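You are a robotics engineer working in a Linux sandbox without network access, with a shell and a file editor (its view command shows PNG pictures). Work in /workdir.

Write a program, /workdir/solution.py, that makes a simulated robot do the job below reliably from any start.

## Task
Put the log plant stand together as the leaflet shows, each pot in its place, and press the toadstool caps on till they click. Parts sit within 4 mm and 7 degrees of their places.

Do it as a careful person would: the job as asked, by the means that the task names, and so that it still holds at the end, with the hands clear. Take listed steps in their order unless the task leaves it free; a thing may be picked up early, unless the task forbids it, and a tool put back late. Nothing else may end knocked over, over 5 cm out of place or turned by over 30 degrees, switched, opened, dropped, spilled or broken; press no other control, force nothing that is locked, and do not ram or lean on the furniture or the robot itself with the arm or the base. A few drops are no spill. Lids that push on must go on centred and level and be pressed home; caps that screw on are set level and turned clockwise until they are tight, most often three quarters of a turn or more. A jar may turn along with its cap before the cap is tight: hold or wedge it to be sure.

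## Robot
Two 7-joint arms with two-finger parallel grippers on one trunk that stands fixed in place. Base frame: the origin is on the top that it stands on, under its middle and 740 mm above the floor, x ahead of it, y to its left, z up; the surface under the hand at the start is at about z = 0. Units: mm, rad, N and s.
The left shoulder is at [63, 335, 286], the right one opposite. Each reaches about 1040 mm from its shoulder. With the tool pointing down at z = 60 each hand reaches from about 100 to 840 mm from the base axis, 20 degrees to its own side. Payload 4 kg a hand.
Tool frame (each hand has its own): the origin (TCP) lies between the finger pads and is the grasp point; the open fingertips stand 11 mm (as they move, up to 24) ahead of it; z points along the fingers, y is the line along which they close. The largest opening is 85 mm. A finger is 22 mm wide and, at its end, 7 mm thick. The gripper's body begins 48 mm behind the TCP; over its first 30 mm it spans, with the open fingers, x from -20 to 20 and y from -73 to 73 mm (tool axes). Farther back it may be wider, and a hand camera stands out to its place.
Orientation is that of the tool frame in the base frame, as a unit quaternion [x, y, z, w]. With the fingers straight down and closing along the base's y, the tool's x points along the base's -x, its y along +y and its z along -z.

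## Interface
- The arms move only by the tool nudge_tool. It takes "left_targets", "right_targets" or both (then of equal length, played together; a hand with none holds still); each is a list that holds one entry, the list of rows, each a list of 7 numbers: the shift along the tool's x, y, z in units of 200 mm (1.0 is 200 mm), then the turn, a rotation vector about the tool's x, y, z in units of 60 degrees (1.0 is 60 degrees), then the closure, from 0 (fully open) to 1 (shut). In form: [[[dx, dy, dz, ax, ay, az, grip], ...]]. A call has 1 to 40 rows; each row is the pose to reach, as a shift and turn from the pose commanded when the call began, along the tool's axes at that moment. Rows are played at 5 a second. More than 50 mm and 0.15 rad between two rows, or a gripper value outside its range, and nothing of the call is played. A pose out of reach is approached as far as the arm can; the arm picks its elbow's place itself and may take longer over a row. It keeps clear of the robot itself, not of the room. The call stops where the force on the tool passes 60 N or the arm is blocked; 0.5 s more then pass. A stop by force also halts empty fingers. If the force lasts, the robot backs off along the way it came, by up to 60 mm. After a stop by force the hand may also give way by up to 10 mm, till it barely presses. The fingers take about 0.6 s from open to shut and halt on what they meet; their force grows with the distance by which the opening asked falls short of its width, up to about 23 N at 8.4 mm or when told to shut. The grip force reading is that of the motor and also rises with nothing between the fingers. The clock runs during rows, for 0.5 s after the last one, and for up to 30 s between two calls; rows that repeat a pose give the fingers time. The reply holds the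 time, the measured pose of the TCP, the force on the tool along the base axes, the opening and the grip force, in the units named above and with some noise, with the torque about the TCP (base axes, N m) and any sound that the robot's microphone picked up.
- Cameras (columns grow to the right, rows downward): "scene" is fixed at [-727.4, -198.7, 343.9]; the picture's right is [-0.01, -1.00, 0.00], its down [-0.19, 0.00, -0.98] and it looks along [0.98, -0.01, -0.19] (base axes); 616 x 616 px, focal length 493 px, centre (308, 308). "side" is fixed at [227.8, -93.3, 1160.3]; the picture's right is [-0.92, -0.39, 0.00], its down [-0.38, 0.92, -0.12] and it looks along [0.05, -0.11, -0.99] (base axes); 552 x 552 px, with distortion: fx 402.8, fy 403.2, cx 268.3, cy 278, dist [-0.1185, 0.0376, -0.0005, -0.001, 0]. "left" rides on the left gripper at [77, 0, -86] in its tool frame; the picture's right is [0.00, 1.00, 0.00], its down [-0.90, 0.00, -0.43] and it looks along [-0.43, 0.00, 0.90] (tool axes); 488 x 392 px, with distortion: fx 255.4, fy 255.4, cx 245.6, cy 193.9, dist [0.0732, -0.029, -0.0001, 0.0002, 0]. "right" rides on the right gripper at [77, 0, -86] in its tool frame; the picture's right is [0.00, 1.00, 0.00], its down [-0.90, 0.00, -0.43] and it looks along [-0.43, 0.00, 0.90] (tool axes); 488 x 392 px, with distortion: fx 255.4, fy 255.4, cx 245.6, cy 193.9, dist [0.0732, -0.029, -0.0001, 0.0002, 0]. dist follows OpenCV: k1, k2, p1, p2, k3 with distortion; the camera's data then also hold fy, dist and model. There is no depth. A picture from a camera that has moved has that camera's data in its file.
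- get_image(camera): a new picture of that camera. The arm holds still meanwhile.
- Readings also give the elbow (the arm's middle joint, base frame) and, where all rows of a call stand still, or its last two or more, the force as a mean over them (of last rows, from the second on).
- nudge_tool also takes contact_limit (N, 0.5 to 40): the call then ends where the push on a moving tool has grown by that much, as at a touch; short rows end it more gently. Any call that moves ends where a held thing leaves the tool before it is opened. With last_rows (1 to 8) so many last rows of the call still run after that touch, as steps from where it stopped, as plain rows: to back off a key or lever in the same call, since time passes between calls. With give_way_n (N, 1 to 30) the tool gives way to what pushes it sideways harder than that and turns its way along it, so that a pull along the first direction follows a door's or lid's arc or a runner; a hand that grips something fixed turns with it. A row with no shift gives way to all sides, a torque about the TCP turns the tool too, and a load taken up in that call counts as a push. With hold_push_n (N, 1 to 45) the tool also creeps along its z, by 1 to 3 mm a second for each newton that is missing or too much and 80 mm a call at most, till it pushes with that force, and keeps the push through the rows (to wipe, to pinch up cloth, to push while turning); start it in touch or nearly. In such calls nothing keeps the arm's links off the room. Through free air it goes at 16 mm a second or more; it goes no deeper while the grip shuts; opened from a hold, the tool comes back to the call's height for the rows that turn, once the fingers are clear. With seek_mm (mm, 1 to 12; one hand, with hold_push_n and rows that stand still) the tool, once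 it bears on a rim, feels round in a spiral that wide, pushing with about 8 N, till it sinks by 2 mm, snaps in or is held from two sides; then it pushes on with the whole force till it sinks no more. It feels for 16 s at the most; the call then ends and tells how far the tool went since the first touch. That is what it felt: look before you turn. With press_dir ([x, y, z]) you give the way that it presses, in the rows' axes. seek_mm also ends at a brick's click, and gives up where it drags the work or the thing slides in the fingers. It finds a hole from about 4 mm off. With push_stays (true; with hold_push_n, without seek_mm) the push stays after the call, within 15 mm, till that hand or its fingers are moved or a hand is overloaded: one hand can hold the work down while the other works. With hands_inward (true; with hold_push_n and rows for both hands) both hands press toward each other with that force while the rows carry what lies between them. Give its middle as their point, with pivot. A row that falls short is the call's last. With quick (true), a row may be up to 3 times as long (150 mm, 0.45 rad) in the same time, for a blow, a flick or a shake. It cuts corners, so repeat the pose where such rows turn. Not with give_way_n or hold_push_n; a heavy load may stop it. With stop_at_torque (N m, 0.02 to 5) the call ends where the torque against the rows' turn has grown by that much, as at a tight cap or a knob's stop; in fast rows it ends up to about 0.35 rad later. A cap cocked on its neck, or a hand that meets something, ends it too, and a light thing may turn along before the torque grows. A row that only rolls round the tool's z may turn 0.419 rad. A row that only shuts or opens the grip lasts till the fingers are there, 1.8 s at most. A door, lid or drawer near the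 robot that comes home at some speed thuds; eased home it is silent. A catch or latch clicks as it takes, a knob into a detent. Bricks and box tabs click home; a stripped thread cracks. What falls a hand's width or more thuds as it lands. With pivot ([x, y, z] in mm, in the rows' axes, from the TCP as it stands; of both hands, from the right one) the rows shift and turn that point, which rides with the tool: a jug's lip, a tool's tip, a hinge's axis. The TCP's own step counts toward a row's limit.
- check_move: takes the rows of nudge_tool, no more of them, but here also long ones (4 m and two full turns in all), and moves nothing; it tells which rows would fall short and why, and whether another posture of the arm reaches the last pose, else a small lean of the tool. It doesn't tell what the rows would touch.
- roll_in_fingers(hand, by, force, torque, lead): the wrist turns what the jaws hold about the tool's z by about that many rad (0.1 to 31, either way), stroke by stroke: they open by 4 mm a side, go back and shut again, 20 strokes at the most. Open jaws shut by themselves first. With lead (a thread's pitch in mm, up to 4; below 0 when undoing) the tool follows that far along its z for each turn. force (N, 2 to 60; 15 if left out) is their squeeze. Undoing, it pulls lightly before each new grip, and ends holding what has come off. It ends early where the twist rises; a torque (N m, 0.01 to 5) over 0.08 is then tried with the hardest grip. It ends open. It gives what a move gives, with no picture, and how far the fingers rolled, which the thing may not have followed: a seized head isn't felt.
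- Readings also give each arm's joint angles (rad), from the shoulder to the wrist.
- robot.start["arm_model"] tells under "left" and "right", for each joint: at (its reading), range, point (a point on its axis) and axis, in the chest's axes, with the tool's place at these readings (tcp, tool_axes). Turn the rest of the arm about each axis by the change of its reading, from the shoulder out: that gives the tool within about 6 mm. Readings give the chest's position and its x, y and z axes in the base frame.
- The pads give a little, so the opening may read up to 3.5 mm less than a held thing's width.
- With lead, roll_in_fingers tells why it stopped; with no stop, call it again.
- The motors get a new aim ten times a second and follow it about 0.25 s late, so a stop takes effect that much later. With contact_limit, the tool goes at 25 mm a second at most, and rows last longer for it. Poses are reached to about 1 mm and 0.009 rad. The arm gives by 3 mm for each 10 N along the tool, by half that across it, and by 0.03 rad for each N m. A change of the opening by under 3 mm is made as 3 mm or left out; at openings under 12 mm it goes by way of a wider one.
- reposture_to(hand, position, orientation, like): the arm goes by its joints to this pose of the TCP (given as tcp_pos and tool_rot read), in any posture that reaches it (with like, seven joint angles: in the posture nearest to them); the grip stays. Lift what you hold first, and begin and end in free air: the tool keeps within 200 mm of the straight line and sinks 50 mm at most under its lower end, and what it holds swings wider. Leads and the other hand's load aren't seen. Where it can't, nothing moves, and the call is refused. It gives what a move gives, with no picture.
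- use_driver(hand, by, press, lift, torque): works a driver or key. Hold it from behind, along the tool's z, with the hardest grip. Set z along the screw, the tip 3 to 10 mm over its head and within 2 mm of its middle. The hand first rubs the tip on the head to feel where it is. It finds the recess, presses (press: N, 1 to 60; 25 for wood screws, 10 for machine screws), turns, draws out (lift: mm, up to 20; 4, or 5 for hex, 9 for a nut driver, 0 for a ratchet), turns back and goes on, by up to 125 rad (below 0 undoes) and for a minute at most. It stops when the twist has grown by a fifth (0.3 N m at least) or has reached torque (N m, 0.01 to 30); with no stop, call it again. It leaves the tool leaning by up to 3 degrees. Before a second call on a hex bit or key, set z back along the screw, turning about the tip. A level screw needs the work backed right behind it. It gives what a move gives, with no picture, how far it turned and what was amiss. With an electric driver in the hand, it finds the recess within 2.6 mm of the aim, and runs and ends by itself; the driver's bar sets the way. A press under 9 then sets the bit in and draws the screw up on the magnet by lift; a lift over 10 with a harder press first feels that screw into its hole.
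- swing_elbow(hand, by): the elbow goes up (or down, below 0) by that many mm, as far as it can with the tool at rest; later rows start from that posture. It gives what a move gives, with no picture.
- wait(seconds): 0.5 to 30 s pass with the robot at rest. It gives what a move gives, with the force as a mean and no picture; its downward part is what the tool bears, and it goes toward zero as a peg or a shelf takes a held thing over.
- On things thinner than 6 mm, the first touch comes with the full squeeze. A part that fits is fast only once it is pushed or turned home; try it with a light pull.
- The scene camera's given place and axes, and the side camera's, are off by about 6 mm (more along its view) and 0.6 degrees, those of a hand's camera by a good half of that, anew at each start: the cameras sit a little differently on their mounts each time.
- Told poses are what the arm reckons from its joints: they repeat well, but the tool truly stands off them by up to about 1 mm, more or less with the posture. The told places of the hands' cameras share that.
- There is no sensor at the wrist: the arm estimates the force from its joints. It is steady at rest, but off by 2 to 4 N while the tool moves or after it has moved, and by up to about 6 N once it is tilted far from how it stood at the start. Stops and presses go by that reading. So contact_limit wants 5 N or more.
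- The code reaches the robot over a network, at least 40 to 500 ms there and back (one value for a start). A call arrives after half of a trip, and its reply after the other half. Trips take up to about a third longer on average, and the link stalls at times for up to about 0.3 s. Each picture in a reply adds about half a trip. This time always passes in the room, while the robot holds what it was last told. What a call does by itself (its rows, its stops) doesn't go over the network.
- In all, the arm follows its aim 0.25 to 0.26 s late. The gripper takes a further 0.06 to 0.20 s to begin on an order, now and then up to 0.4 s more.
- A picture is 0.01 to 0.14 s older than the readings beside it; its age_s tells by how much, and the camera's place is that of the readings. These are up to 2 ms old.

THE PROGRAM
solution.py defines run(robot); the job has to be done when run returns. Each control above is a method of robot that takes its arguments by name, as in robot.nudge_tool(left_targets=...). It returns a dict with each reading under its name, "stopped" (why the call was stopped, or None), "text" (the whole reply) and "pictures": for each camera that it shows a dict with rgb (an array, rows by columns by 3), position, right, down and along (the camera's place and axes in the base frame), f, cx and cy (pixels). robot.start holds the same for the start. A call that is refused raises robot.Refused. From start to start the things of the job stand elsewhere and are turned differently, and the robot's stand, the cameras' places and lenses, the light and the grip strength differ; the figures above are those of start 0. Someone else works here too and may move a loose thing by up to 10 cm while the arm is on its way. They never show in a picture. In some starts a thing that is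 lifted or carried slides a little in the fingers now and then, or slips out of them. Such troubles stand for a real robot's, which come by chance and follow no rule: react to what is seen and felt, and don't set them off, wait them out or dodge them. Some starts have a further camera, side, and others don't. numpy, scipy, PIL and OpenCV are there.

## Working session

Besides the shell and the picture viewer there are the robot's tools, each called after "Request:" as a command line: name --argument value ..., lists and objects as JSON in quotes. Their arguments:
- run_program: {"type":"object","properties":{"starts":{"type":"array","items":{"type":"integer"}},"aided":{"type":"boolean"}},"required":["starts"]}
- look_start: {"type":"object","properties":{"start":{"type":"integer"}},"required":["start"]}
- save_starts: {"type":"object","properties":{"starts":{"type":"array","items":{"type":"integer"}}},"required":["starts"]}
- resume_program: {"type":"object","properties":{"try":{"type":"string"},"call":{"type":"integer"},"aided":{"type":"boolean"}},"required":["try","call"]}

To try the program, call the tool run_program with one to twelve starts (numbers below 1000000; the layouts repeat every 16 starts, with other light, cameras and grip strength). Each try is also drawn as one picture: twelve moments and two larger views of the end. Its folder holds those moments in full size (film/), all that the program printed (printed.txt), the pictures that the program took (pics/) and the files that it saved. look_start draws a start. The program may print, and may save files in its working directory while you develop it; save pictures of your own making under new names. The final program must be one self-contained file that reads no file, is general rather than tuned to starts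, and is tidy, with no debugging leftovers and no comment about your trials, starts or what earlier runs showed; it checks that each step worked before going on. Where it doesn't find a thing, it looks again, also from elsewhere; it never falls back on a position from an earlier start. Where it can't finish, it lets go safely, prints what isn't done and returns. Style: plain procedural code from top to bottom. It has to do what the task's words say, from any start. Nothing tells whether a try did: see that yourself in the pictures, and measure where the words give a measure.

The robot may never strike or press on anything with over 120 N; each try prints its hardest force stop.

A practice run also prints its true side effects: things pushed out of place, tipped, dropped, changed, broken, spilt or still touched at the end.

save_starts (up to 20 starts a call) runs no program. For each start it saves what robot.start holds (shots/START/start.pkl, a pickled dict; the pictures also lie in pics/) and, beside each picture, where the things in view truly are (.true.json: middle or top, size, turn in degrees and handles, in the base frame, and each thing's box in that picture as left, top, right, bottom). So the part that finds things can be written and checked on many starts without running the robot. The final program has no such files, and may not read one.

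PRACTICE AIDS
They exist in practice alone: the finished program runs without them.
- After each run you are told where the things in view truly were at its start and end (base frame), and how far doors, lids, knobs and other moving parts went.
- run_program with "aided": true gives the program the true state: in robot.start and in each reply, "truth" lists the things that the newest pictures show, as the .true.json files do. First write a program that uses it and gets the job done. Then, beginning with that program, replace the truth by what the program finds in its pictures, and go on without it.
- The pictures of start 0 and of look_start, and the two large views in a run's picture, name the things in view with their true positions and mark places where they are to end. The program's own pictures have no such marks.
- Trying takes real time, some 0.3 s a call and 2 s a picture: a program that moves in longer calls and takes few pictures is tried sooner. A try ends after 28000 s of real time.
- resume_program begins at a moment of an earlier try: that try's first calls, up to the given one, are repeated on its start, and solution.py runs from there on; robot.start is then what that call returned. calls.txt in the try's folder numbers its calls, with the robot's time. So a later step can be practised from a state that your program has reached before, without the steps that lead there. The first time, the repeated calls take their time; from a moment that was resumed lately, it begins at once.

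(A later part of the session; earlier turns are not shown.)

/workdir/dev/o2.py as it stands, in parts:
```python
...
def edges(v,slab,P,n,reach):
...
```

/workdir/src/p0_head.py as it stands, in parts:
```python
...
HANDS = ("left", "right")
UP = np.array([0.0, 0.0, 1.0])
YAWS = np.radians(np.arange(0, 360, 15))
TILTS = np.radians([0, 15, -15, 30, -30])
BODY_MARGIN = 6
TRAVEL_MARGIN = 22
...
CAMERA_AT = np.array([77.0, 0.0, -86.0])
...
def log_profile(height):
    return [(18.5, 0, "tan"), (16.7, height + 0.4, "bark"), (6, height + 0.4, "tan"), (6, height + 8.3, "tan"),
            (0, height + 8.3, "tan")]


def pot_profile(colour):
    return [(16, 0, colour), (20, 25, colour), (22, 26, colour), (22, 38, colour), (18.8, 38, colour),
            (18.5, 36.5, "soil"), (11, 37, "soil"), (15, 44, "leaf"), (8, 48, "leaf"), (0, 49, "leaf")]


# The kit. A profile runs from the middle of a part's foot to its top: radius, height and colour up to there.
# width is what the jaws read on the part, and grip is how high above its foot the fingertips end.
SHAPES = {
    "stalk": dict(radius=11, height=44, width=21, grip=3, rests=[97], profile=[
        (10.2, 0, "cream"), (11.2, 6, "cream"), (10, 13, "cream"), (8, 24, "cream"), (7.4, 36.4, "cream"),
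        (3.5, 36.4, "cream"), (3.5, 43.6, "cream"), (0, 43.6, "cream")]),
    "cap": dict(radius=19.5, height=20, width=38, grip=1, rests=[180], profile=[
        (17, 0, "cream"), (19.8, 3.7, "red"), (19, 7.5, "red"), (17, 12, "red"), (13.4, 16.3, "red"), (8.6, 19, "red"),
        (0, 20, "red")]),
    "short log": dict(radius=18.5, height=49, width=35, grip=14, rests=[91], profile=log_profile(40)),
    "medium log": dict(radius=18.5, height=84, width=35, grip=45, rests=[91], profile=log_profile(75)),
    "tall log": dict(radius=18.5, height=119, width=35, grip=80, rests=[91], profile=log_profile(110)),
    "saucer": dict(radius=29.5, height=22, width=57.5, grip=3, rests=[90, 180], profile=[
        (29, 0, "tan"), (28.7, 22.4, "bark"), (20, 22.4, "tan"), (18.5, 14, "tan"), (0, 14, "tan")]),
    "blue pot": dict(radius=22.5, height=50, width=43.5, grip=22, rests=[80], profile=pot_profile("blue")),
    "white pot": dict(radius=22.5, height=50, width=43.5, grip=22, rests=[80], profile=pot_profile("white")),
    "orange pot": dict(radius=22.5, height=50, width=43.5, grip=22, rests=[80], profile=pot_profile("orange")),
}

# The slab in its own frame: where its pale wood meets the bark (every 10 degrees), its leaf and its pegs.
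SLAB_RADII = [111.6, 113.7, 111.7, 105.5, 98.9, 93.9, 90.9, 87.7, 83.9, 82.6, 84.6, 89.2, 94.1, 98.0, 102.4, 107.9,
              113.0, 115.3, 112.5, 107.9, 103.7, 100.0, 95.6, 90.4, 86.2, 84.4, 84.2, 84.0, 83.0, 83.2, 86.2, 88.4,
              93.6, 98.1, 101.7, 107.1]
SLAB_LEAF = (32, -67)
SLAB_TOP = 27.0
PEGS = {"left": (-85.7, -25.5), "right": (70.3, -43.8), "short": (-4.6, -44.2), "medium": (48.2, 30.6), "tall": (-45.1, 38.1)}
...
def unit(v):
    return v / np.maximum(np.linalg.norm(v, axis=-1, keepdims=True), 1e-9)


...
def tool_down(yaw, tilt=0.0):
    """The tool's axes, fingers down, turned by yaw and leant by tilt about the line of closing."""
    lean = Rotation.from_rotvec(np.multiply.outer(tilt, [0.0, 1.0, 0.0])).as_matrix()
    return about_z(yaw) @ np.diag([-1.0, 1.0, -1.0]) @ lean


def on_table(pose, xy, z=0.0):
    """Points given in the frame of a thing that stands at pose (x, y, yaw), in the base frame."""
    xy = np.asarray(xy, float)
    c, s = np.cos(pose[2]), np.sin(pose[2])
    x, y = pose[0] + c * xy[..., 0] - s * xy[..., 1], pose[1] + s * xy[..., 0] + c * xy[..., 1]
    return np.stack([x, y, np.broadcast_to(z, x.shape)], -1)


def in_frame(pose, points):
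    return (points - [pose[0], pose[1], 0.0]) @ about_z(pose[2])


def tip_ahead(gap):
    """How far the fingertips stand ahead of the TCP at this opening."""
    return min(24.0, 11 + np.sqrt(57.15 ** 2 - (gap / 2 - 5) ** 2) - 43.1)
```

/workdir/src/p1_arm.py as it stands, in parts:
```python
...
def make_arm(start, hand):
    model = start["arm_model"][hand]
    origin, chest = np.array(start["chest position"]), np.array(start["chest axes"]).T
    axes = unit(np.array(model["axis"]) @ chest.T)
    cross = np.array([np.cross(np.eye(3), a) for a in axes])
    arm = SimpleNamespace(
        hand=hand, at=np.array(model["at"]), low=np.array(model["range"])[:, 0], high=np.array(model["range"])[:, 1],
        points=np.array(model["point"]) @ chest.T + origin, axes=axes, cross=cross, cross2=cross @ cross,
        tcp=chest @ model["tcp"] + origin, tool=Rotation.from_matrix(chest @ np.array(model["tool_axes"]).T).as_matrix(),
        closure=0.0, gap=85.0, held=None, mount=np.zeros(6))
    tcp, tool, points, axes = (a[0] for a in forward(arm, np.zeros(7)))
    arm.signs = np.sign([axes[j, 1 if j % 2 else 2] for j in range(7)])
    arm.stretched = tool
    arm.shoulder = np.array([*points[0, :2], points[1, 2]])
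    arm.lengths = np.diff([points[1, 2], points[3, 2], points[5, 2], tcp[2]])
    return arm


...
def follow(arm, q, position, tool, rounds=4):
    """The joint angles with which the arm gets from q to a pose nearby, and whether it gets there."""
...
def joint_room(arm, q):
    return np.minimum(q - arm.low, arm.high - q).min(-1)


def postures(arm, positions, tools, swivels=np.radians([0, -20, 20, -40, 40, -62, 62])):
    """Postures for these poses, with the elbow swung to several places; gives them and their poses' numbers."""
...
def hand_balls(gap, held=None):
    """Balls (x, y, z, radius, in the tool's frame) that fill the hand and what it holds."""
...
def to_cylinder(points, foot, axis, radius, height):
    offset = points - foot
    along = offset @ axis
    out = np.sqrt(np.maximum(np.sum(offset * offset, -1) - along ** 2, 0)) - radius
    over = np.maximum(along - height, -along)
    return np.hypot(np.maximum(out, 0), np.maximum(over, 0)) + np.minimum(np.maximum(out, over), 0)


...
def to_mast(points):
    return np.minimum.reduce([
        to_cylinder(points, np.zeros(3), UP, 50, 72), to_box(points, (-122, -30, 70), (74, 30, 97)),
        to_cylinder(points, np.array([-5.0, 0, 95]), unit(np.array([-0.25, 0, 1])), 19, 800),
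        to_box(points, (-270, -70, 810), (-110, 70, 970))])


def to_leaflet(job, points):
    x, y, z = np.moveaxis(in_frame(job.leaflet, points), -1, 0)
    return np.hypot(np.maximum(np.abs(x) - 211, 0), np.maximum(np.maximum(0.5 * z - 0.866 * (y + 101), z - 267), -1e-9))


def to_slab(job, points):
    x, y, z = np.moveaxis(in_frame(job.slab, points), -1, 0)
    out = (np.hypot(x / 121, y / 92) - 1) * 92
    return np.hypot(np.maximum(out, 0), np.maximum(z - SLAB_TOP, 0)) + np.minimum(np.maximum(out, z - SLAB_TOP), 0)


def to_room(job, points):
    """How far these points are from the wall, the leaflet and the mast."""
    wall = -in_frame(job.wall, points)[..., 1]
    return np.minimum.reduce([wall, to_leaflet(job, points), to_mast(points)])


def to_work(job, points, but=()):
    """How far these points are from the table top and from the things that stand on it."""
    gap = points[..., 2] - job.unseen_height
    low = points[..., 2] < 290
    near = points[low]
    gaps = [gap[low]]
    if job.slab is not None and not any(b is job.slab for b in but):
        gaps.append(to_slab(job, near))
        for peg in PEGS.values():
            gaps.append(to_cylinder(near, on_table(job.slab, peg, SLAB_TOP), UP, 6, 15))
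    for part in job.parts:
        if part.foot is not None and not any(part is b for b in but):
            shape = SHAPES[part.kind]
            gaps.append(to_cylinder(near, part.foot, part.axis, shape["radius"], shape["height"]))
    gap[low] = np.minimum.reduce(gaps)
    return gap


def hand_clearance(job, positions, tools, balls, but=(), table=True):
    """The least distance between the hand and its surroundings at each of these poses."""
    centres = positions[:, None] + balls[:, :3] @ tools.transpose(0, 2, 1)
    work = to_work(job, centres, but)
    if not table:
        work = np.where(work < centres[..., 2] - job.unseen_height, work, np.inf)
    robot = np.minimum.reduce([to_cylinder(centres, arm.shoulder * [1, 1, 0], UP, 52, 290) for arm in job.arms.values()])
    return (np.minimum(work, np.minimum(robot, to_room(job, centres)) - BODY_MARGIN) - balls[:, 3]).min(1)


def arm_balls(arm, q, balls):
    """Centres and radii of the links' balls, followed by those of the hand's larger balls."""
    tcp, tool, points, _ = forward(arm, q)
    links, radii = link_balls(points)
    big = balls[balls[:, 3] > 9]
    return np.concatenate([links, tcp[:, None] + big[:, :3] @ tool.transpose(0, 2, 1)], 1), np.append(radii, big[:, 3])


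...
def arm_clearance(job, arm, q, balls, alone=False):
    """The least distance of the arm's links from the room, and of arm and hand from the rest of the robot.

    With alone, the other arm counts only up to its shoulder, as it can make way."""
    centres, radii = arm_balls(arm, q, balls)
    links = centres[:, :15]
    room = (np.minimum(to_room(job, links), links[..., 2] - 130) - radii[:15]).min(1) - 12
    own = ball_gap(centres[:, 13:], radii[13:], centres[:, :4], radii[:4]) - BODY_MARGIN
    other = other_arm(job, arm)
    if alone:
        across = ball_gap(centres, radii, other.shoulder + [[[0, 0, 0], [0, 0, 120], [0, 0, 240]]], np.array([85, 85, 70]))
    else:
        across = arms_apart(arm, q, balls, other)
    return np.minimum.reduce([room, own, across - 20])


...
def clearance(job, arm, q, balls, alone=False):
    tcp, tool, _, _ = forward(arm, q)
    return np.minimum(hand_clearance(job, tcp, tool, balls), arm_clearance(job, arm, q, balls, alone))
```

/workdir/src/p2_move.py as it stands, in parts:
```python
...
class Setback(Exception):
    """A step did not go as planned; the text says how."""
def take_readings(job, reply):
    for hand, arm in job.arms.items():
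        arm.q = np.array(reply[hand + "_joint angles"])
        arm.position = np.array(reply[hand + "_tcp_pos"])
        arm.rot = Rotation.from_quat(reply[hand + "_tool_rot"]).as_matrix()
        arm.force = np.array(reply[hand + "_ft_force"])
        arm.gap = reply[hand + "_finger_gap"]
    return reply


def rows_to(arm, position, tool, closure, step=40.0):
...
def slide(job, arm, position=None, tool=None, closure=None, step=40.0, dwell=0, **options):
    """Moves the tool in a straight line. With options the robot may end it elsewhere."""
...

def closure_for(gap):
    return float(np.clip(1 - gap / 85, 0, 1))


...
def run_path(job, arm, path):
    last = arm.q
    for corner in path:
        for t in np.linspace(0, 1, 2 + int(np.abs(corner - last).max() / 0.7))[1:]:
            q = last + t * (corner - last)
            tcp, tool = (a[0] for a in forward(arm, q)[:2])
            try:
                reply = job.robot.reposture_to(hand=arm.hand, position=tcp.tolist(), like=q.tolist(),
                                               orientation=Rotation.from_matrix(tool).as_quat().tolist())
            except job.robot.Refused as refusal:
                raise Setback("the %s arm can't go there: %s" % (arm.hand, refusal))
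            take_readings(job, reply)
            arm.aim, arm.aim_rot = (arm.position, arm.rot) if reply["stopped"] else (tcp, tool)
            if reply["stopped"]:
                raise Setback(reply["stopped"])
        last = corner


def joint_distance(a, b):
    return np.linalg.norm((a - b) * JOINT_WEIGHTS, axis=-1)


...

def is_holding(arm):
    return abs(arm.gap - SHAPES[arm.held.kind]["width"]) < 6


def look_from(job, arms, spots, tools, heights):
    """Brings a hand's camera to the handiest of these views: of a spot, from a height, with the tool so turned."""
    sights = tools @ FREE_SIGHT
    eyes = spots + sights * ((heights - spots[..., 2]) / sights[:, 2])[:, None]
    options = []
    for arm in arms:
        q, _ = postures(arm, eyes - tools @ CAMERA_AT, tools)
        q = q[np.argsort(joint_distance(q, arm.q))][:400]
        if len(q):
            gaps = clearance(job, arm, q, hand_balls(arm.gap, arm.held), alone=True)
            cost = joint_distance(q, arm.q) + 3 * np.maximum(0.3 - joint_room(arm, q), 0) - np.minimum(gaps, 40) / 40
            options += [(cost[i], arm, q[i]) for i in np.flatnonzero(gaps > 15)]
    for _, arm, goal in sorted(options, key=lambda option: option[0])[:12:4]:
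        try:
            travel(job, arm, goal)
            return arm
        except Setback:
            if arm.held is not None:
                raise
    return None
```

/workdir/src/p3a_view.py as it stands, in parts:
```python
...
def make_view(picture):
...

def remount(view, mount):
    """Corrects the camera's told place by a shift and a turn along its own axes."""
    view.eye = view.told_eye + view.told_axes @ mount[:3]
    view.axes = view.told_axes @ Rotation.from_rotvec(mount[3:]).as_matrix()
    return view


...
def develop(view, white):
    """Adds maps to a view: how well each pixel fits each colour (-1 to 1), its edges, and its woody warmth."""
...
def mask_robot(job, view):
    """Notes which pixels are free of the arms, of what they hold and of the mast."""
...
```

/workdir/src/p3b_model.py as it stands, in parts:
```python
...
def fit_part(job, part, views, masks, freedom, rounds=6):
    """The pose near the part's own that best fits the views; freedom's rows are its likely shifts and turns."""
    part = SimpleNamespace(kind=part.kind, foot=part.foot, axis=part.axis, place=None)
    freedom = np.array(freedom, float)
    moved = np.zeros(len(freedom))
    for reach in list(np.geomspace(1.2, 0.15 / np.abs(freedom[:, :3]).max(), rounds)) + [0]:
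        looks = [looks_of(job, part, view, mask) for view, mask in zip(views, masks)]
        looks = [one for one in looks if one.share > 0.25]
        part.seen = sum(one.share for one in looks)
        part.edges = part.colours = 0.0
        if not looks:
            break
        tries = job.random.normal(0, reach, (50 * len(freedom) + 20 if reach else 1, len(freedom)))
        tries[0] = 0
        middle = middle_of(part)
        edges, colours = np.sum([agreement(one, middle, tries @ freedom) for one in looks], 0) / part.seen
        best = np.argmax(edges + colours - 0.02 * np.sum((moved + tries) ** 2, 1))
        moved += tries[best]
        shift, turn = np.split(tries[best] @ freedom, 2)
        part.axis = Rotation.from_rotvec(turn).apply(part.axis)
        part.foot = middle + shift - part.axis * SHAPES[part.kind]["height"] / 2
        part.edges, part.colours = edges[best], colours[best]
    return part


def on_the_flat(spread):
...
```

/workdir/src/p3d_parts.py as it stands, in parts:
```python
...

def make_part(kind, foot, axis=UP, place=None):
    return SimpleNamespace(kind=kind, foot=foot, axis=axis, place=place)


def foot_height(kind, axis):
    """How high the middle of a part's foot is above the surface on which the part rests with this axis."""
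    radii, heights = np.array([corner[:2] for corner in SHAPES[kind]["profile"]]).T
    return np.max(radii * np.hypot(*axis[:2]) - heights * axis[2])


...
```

View /workdir/start0/pics/000_scene.png

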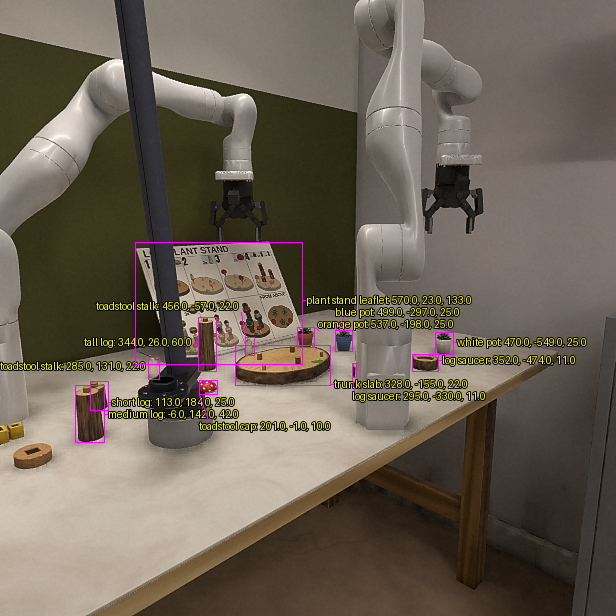

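View /workdir/start0/pics/000_side.png

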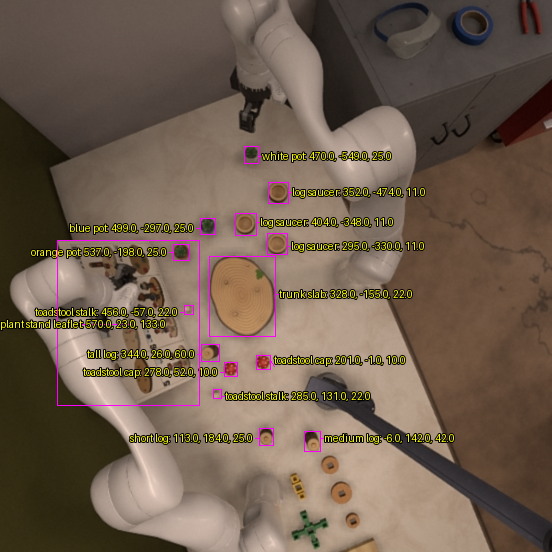

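```bash
cd /workdir && python - <<'EOF'
import re
def sub(path, old, new):
    s=open(path).read(); assert s.count(old)==1,(path,old,s.count(old)); open(path,'w').write(s.replace(old,new))

# ---- head
sub('src/p0_head.py','TILTS = np.radians([0, 15, -15, 30, -30])\n','TILTS = np.radians([0, 15, -15, 30, -30, 45, -45, 60, 75])\nMOST_TRIES = 14\n')
s=open('src/p0_head.py').read()
a=s.index('# The kit. A profile'); b=s.index('# The slab in its own frame')
s=s[:a]+'''# The kit. A profile runs from the middle of a part's foot to its top: radius, height and colour up to there.
# width is what the jaws read on the part, grip how high above its foot the fingertips end, and socket how far it
# sinks onto its seat. rests are the tilts at which it lies when fallen; sure is the merit of a fit beyond doubt.
LOG = dict(radius=18.5, width=35, socket=16, rests=[91], sure=1.4)
POT = dict(radius=22.5, height=50, width=43.5, grip=22, socket=8, rests=[80])
SHAPES = {
    "stalk": dict(radius=11, height=44, width=21, grip=3, socket=16, rests=[97], sure=0.65, profile=[
        (10.2, 0, "cream"), (11.2, 6, "cream"), (10, 13, "cream"), (8, 24, "cream"), (7.4, 36.4, "cream"),
        (3.5, 36.4, "cream"), (3.5, 43.6, "cream"), (0, 43.6, "cream")]),
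    "cap": dict(radius=19.5, height=20, width=38, grip=1, socket=8, rests=[180], sure=1.2, profile=[
        (17, 0, "cream"), (19.8, 3.7, "red"), (19, 7.5, "red"), (17, 12, "red"), (13.4, 16.3, "red"), (8.6, 19, "red"),
        (0, 20, "red")]),
    "short log": dict(LOG, height=49, grip=14, profile=log_profile(40)),
    "medium log": dict(LOG, height=84, grip=45, profile=log_profile(75)),
    "tall log": dict(LOG, height=119, grip=80, profile=log_profile(110)),
    "saucer": dict(radius=29.5, height=22, width=57.5, grip=3, socket=9, rests=[90, 180], sure=1.3, profile=[
        (29, 0, "tan"), (28.7, 22.4, "bark"), (20, 22.4, "tan"), (18.5, 14, "tan"), (0, 14, "tan")]),
    "blue pot": dict(POT, sure=0.9, profile=pot_profile("blue")),
    "white pot": dict(POT, sure=0.6, profile=pot_profile("white")),
    "orange pot": dict(POT, sure=0.9, profile=pot_profile("orange")),
}

'''+s[b:]
open('src/p0_head.py','w').write(s)

# ---- arm
sub('src/p1_arm.py','closure=0.0, gap=85.0, held=None, mount=np.zeros(6))','closure=0.0, held=None, clear_z=0.0, mount=np.zeros(6), white=np.full(3, 160.0))')
s=open('src/p1_arm.py').read()
a=s.index('def to_room'); b=s.index('def arm_balls')
s=s[:a]+'''def to_room(job, points):
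    """How far these points are from the walls, the leaflet, the mast and the far end of the bench."""
    x, y, z = np.moveaxis(in_frame(job.wall, points), -1, 0)
    return np.minimum.reduce([-y - job.wall_doubt * (np.abs(x) + 250), 740 - x, np.maximum(x + 800, z - 290),
                              to_leaflet(job, points), to_mast(points)])


def to_part(points, part):
    return to_cylinder(points, part.foot, part.axis, SHAPES[part.kind]["radius"], SHAPES[part.kind]["height"])


def to_work(job, points, but=()):
    """How far these points are from the slab, its pegs and the parts."""
    gap = np.full(points.shape[:-1], 200.0)
    low = points[..., 2] < 340
    near = points[low]
    gaps = [gap[low]] + [to_part(near, part) for part in job.parts if not any(part is b for b in but)]
    if job.slab is not None:
        gaps += [to_cylinder(near, on_table(job.slab, peg, SLAB_TOP), UP, 6, 15) for peg in PEGS.values()]
        if not any(job.slab is b for b in but):
            gaps.append(to_slab(job, near))
    gap[low] = np.minimum.reduce(gaps)
    return gap


def to_robot(job, points):
    return np.minimum.reduce([to_cylinder(points, arm.shoulder * [1, 1, 0], UP, 52, 290) for arm in job.arms.values()])


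def hand_clearance(job, positions, tools, balls, floor, but=()):
    """The least distance between the hand and its surroundings, down to the floor's height, at each of these poses."""
    centres = positions[:, None] + balls[:, :3] @ tools.transpose(0, 2, 1)
    fixed = np.minimum(to_robot(job, centres), to_room(job, centres)) - BODY_MARGIN
    return (np.minimum.reduce([to_work(job, centres, but), fixed, centres[..., 2] - floor]) - balls[:, 3]).min(1)


'''+s[b:]
s=s.replace('''    links = centres[:, :15]
    room = (np.minimum(to_room(job, links), links[..., 2] - 130) - radii[:15]).min(1) - 12
''','''    links = centres[:, 2:15]
    room = np.minimum.reduce([to_room(job, links), to_work(job, links), links[..., 2] - job.floor + 25])
    room = (room - radii[2:15]).min(1) - 12
''')
s=s.replace('hand_clearance(job, tcp, tool, balls), arm_clearance','hand_clearance(job, tcp, tool, balls, job.floor), arm_clearance')
open('src/p1_arm.py','w').write(s)

# ---- move
sub('src/p2_move.py','''        arm.gap = reply[hand + "_finger_gap"]
    return reply
''','''        arm.gap = reply[hand + "_finger_gap"]
    job.clicks += any(line.startswith("heard") and "snap" in line for line in reply["text"].splitlines())
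    return reply
''')
sub('src/p2_move.py','''def closure_for(gap):''','''def move(job, arm, position, tool=None, **options):
    """A straight move that has to arrive, with whatever the hand holds."""
    reply = slide(job, arm, position, tool, **options)
    if has_lost(arm) or np.linalg.norm(arm.position - position) > 4:
        raise Setback(reply["stopped"] or "the %s hand did not get where it was sent" % arm.hand)


def rise(job, arm):
    move(job, arm, np.append(arm.aim[:2], max(arm.clear_z, arm.aim[2])))


def has_lost(arm):
    return arm.held is not None and arm.gap < 3


def closure_for(gap):''')
sub('src/p2_move.py','''def is_holding(arm):
    return abs(arm.gap - SHAPES[arm.held.kind]["width"]) < 6


''','')
sub('src/p2_move.py','''    last = arm.q
    for corner in path:''','''    last, arm.clear_z = arm.q, 0.0
    for corner in path:''')
sub('src/p2_move.py','''            if reply["stopped"]:
                raise Setback(reply["stopped"])''','''            if reply["stopped"] or has_lost(arm):
                raise Setback(reply["stopped"] or "the %s left the hand" % arm.held.kind)''')
sub('src/p2_move.py','''            if arm.held is not None:
                raise
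    return None''','''            if any(map(has_lost, job.arms.values())):
                raise
    return None''')
sub('src/p2_move.py','''def look_from(job, arms, spots, tools, heights):''','''def bring_camera(job, arms, spots, tools, height):''')
sub('src/p2_move.py','((heights - spots[..., 2])','((height - spots[..., 2])')

# ---- view
sub('src/p3a_view.py','''def remount(view, mount):''','''def look(job, camera):
    view = make_view(job.robot.get_image(camera=camera)["pictures"][camera])
    view.hand = camera if camera in HANDS else None
    if view.hand:
        arm = job.arms[camera]
        view.told_eye = arm.position + arm.rot @ CAMERA_AT
        develop(remount(view, arm.mount), arm.white)
    mask_robot(job, view)
    return view


def remount(view, mount):''')
sub('src/p3b_model.py','''    part = SimpleNamespace(kind=part.kind, foot=part.foot, axis=part.axis, place=None)
''','''    part = make_part(part.kind, part.foot, part.axis)
''')
sub('src/p3b_model.py','''        part.edges, part.colours = edges[best], colours[best]
    return part
''','''        part.edges, part.colours = edges[best], colours[best]
    part.merit = part.edges + part.colours
    return part
''')
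sub('src/p3d_parts.py','''def make_part(kind, foot, axis=UP, place=None):
    return SimpleNamespace(kind=kind, foot=foot, axis=axis, place=place)
''','''def make_part(kind, foot, axis=UP, step=None):
    """A part; step is the number of the leaflet's step that it fills, or None while it is loose."""
    return SimpleNamespace(kind=kind, foot=foot, axis=axis, step=step, clicked=False)
''')
EOF
cat > src/p4_plan.py <<'EOF'


# ---------------------------------------------------------------- choosing grips

def open_gap(kind):
    return SHAPES[kind]["width"] + 18


def pad_reach(cosine):
    """How far a fingertip reaches past the point that it pinches, along a line at this cosine to the finger."""
    return 6 * np.abs(cosine) + 11 * np.sqrt(np.maximum(1 - cosine ** 2, 0))


def over_floor(kind, positions, tools, floor):
    """These TCP positions, raised where the fingertips that hold such a part would touch the floor."""
    down = -tools[..., 2, 2]
    lowest = floor + 1 + pad_reach(down) + (tip_ahead(SHAPES[kind]["width"]) - 6) * down
    return positions + np.maximum(lowest - positions[..., 2], 0)[..., None] * UP


def grip_positions(part, tools):
    """Where the TCP stands when the fingers, turned like this, hold the part."""
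    shape, fingers = SHAPES[part.kind], tools[..., 2]
    pinch = part.foot + (shape["grip"] + pad_reach(fingers @ part.axis))[..., None] * part.axis
    floor = part.foot[2] - foot_height(part.kind, part.axis)
    return over_floor(part.kind, pinch - (tip_ahead(shape["width"]) - 6) * fingers, tools, floor)


def set_positions(held, places, tools):
    """Where the TCP stands when the held part rests on these places."""
    feet = places + foot_height(held.kind, tools.reshape(-1, 3, 3)[0] @ held.axis) * UP
    return over_floor(held.kind, feet - tools @ held.foot, tools, places[..., 2])


def in_hand(part, position, tool):
    """The part in the tool's frame; the jaws turn it square to their line of closing."""
    return make_part(part.kind, (part.foot - position) @ tool, unit(part.axis @ tool * [1, 0, 1]))


def held_part(arm):
    return make_part(arm.held.kind, arm.position + arm.rot @ arm.held.foot, arm.rot @ arm.held.axis)


def righting_tilt(axis):
    """The tool's tilt that stands a part with this axis in the hand upright, or the nearest, and what then lacks."""
    wanted = np.arctan2(axis[..., 0], -axis[..., 2])
    tilt = np.clip(wanted, TILTS.min(), TILTS.max())
    return tilt, np.abs(wanted - tilt)


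def approaches(job, arm, positions, tools, balls, held_balls, part):
    """Ways straight down to these poses at a part: each has its postures at the top and the bottom, and a cost."""
    but = [part, job.slab] if to_slab(job, positions[0] * [1, 1, 0]) < 0 else [part]
    gaps = np.min([hand_clearance(job, positions + h * UP, tools, balls, -100, but) for h in (0, 15, 35, 60, 90)], 0)
    gaps[hand_clearance(job, positions, tools, balls, 0, [part]) < -1.5] = -1
    sight = positions[:, None] + np.linspace(0.35, 0.8, 4)[:, None] * (tools @ CAMERA_AT)[:, None]
    hidden = to_work(job, sight, but).min(1) < 8
    lifts = np.zeros(len(positions))
    for lift in (90, 125, 165, 210):
        going_on = (lifts == 0) & (gaps > 0)
        if going_on.any():
            top = hand_clearance(job, positions[going_on] + lift * UP, tools[going_on], held_balls, -100, but)
            gaps[going_on] = np.minimum(gaps[going_on], np.maximum(top, 1))
            lifts[going_on] = np.where((top > 18) | (lift == 210), lift, 0)
    usable = np.flatnonzero(gaps > 0)
    tops, which = postures(arm, positions[usable] + lifts[usable, None] * UP, tools[usable])
    which = usable[which]
    q, gap, room = tops, gaps[which], joint_room(arm, tops)
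    for share in (1, 0.66, 0.33, -0.05):
        if not len(q):
            break
        q, reached = follow(arm, q, positions[which] + share * lifts[which, None] * UP, tools[which], 3)
        room = np.minimum(room, joint_room(arm, q))
        gap = np.minimum(gap, arm_clearance(job, arm, q, balls, alone=True))
        good = reached & (room > 0.07) & (gap > 0) & (np.abs(q[:, 3]) > 0.3)
        q, tops, which, gap, room = q[good], tops[good], which[good], gap[good], room[good]
    cost = 6 * np.exp(-gap / 7) + 10 * np.maximum(0.3 - room, 0) + lifts[which] / 150 + 3 * hidden[which]
    cost += job.unease * job.random.random(len(positions))[which]
    return [SimpleNamespace(arm=arm, part=part, top=tops[k], bottom=q[k], position=positions[i], tool=tools[i], lift=lifts[i], cost=cost[k])
            for k, i in enumerate(which)]


def ways_to_take(job, arm, part, tilt):
    tools = tool_down(YAWS + np.arctan2(part.axis[1], part.axis[0]), np.full(len(YAWS), tilt))
    tools = tools[np.abs(tools[:, :, 1] @ part.axis) < 0.27]
    positions = grip_positions(part, tools)
    holding = hand_balls(SHAPES[part.kind]["width"], in_hand(part, positions[0], tools[0]))
    return approaches(job, arm, positions, tools, hand_balls(open_gap(part.kind)), holding, part)


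def ways_to_set(job, arm, held, places, part=None):
    """Ways to stand the held part on one of these places."""
    yaws = np.tile(YAWS, len(places))
    tools = tool_down(yaws, np.full(len(yaws), righting_tilt(held.axis)[0]))
    positions = set_positions(held, np.repeat(places, len(YAWS), 0), tools)
    holding = hand_balls(SHAPES[held.kind]["width"], held)
    return approaches(job, arm, positions, tools, hand_balls(open_gap(held.kind)), holding, part)


def total_cost(way):
    return way.cost + 0.7 * joint_distance(way.top, way.arm.q)


def plan_grips(job, parts, seat=None):
    """Ways to take one of these parts so that the same hand can stand it on the seat, or else on the table."""
    plans = []
    for tilt in TILTS if seat is None else TILTS[:5]:
        if seat is not None and plans and min(map(total_cost, plans)) < 4 + 4 * abs(tilt):
            break
        for part in parts:
            for arm in job.arms.values():
                takes = ways_to_take(job, arm, part, tilt)
                if takes and seat is not None:
                    puts = ways_to_set(job, arm, in_hand(part, takes[0].position, takes[0].tool), seat[None], part)
                    tops, costs = np.array([put.top for put in puts]), np.array([put.cost for put in puts])
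                    takes = takes if puts else []
                for take in takes:
                    put_tilt, lacking = righting_tilt(part.axis @ take.tool)
                    take.cost += 2 * (tilt ** 2 + put_tilt ** 2) + 2 * abs(tilt) + 25 * lacking
                    take.cost += 0 if seat is None else (joint_distance(take.top, tops) + costs).min()
                plans += takes
    return plans


def ways_to_press(job, cap):
    """Ways to bring shut fingertips down on a cap."""
    ways = []
    for tilt in TILTS[:3]:
        tools = tool_down(YAWS, np.full(len(YAWS), tilt))
        positions = cap.foot + (SHAPES["cap"]["height"] + 7 * abs(np.sin(tilt))) * UP - tip_ahead(0) * tools[:, :, 2]
        for arm in job.arms.values():
            ways += approaches(job, arm, positions, tools, hand_balls(0), hand_balls(0), cap)
        if ways:
            break
    return ways


def free_places(job):
    """Some places on the table that are near the slab and well clear of everything."""
    cells = table_cells(job, 30, 450, -700) + 10 * UP
    room = np.minimum.reduce([to_work(job, cells), to_room(job, cells) - 30, to_robot(job, cells) - 30])
    worth = np.minimum(room, 110) - 0.3 * np.linalg.norm(cells[:, :2] - job.slab[:2], axis=1) + job.random.normal(0, 12, len(cells))
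    return cells[np.argsort(np.where(room > 55, -worth, 1000 - room))[:10]] * [1, 1, 0]
EOF
grep -n "place" src/p3*.py src/p2*.py src/p1*.py | head -20; grep -n "heard" runs/009_start0/printed.txt | head -5; ls runs/009_start0; head -30 runs/009_start0/calls.txt
```

```text
src/p3a_view.py:26:    """Corrects the camera's told place by a shift and a turn along its own axes."""
src/p3c_room.py:75:        placed = on_table(poses, spots, SLAB_TOP)
src/p3c_room.py:76:        return sum((pick(image, project(view, placed)) * weights).sum((1, 2)) for view, image in zip(views, maps))
src/p3d_parts.py:25:    """How well the views' colours agree with a part that has its foot at each of these places."""
src/p3d_parts.py:40:def likely_places(job, kind, views, masks, cells, axes):
src/p3d_parts.py:41:    """Parts of this kind, at the places among these cells where the colours speak for one, the likeliest first."""
src/p3d_parts.py:57:    places = []
src/p3d_parts.py:59:        if all(np.linalg.norm(middle_of(part) - middle_of(other)) > 1.3 * SHAPES[kind]["radius"] for other in places):
src/p3d_parts.py:60:            places.append(part)
src/p3d_parts.py:61:    return places
src/p1_arm.py:54:    """Postures for these poses, with the elbow swung to several places; gives them and their poses' numbers."""
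117:  135 nudge l 239.6 [250.4, -112.5, 48.2] F [1.0, 0.8, 10.7] T [0.5, 0.03, 0.18] gap 39.7 15.4  {'hold_push_n': 30, 'press_dir': [0.0017213013037856617, -0.0022456977474971077, 0.999995996973712]} ['heard: snap']
144:  159 nudge l 276.4 [347.7, -236.3, 86.9] F [-3.4, 6.5, 19.5] T [0.46, 0.06, -0.07] gap 38.1 22.7  {'hold_push_n': 20, 'press_dir': [-0.004223001668815142, -0.0014669584594937594, 0.9999900070949628]} ['heard: snap']
calls.txt
film
film.png
log.pkl
pics
printed.txt
solution.py
1 1.9 s reposture_to
2 2.2 s get_image
3 4.6 s reposture_to
4 6.6 s reposture_to
5 8.6 s reposture_to
6 11.3 s reposture_to
7 14.1 s reposture_to
8 14.4 s get_image
9 17.0 s reposture_to
10 17.3 s get_image
11 20.5 s reposture_to
12 20.8 s get_image
13 23.0 s reposture_to
14 25.1 s reposture_to
15 25.4 s get_image
16 28.2 s reposture_to
17 28.5 s get_image
18 30.7 s reposture_to
19 31.0 s get_image
20 33.3 s reposture_to
21 35.1 s reposture_to
22 35.4 s get_image
23 37.8 s reposture_to
24 40.0 s reposture_to
25 40.4 s get_image
26 43.1 s reposture_to
27 45.6 s reposture_to
28 45.9 s get_image
29 48.6 s reposture_to
30 51.2 s reposture_to
```

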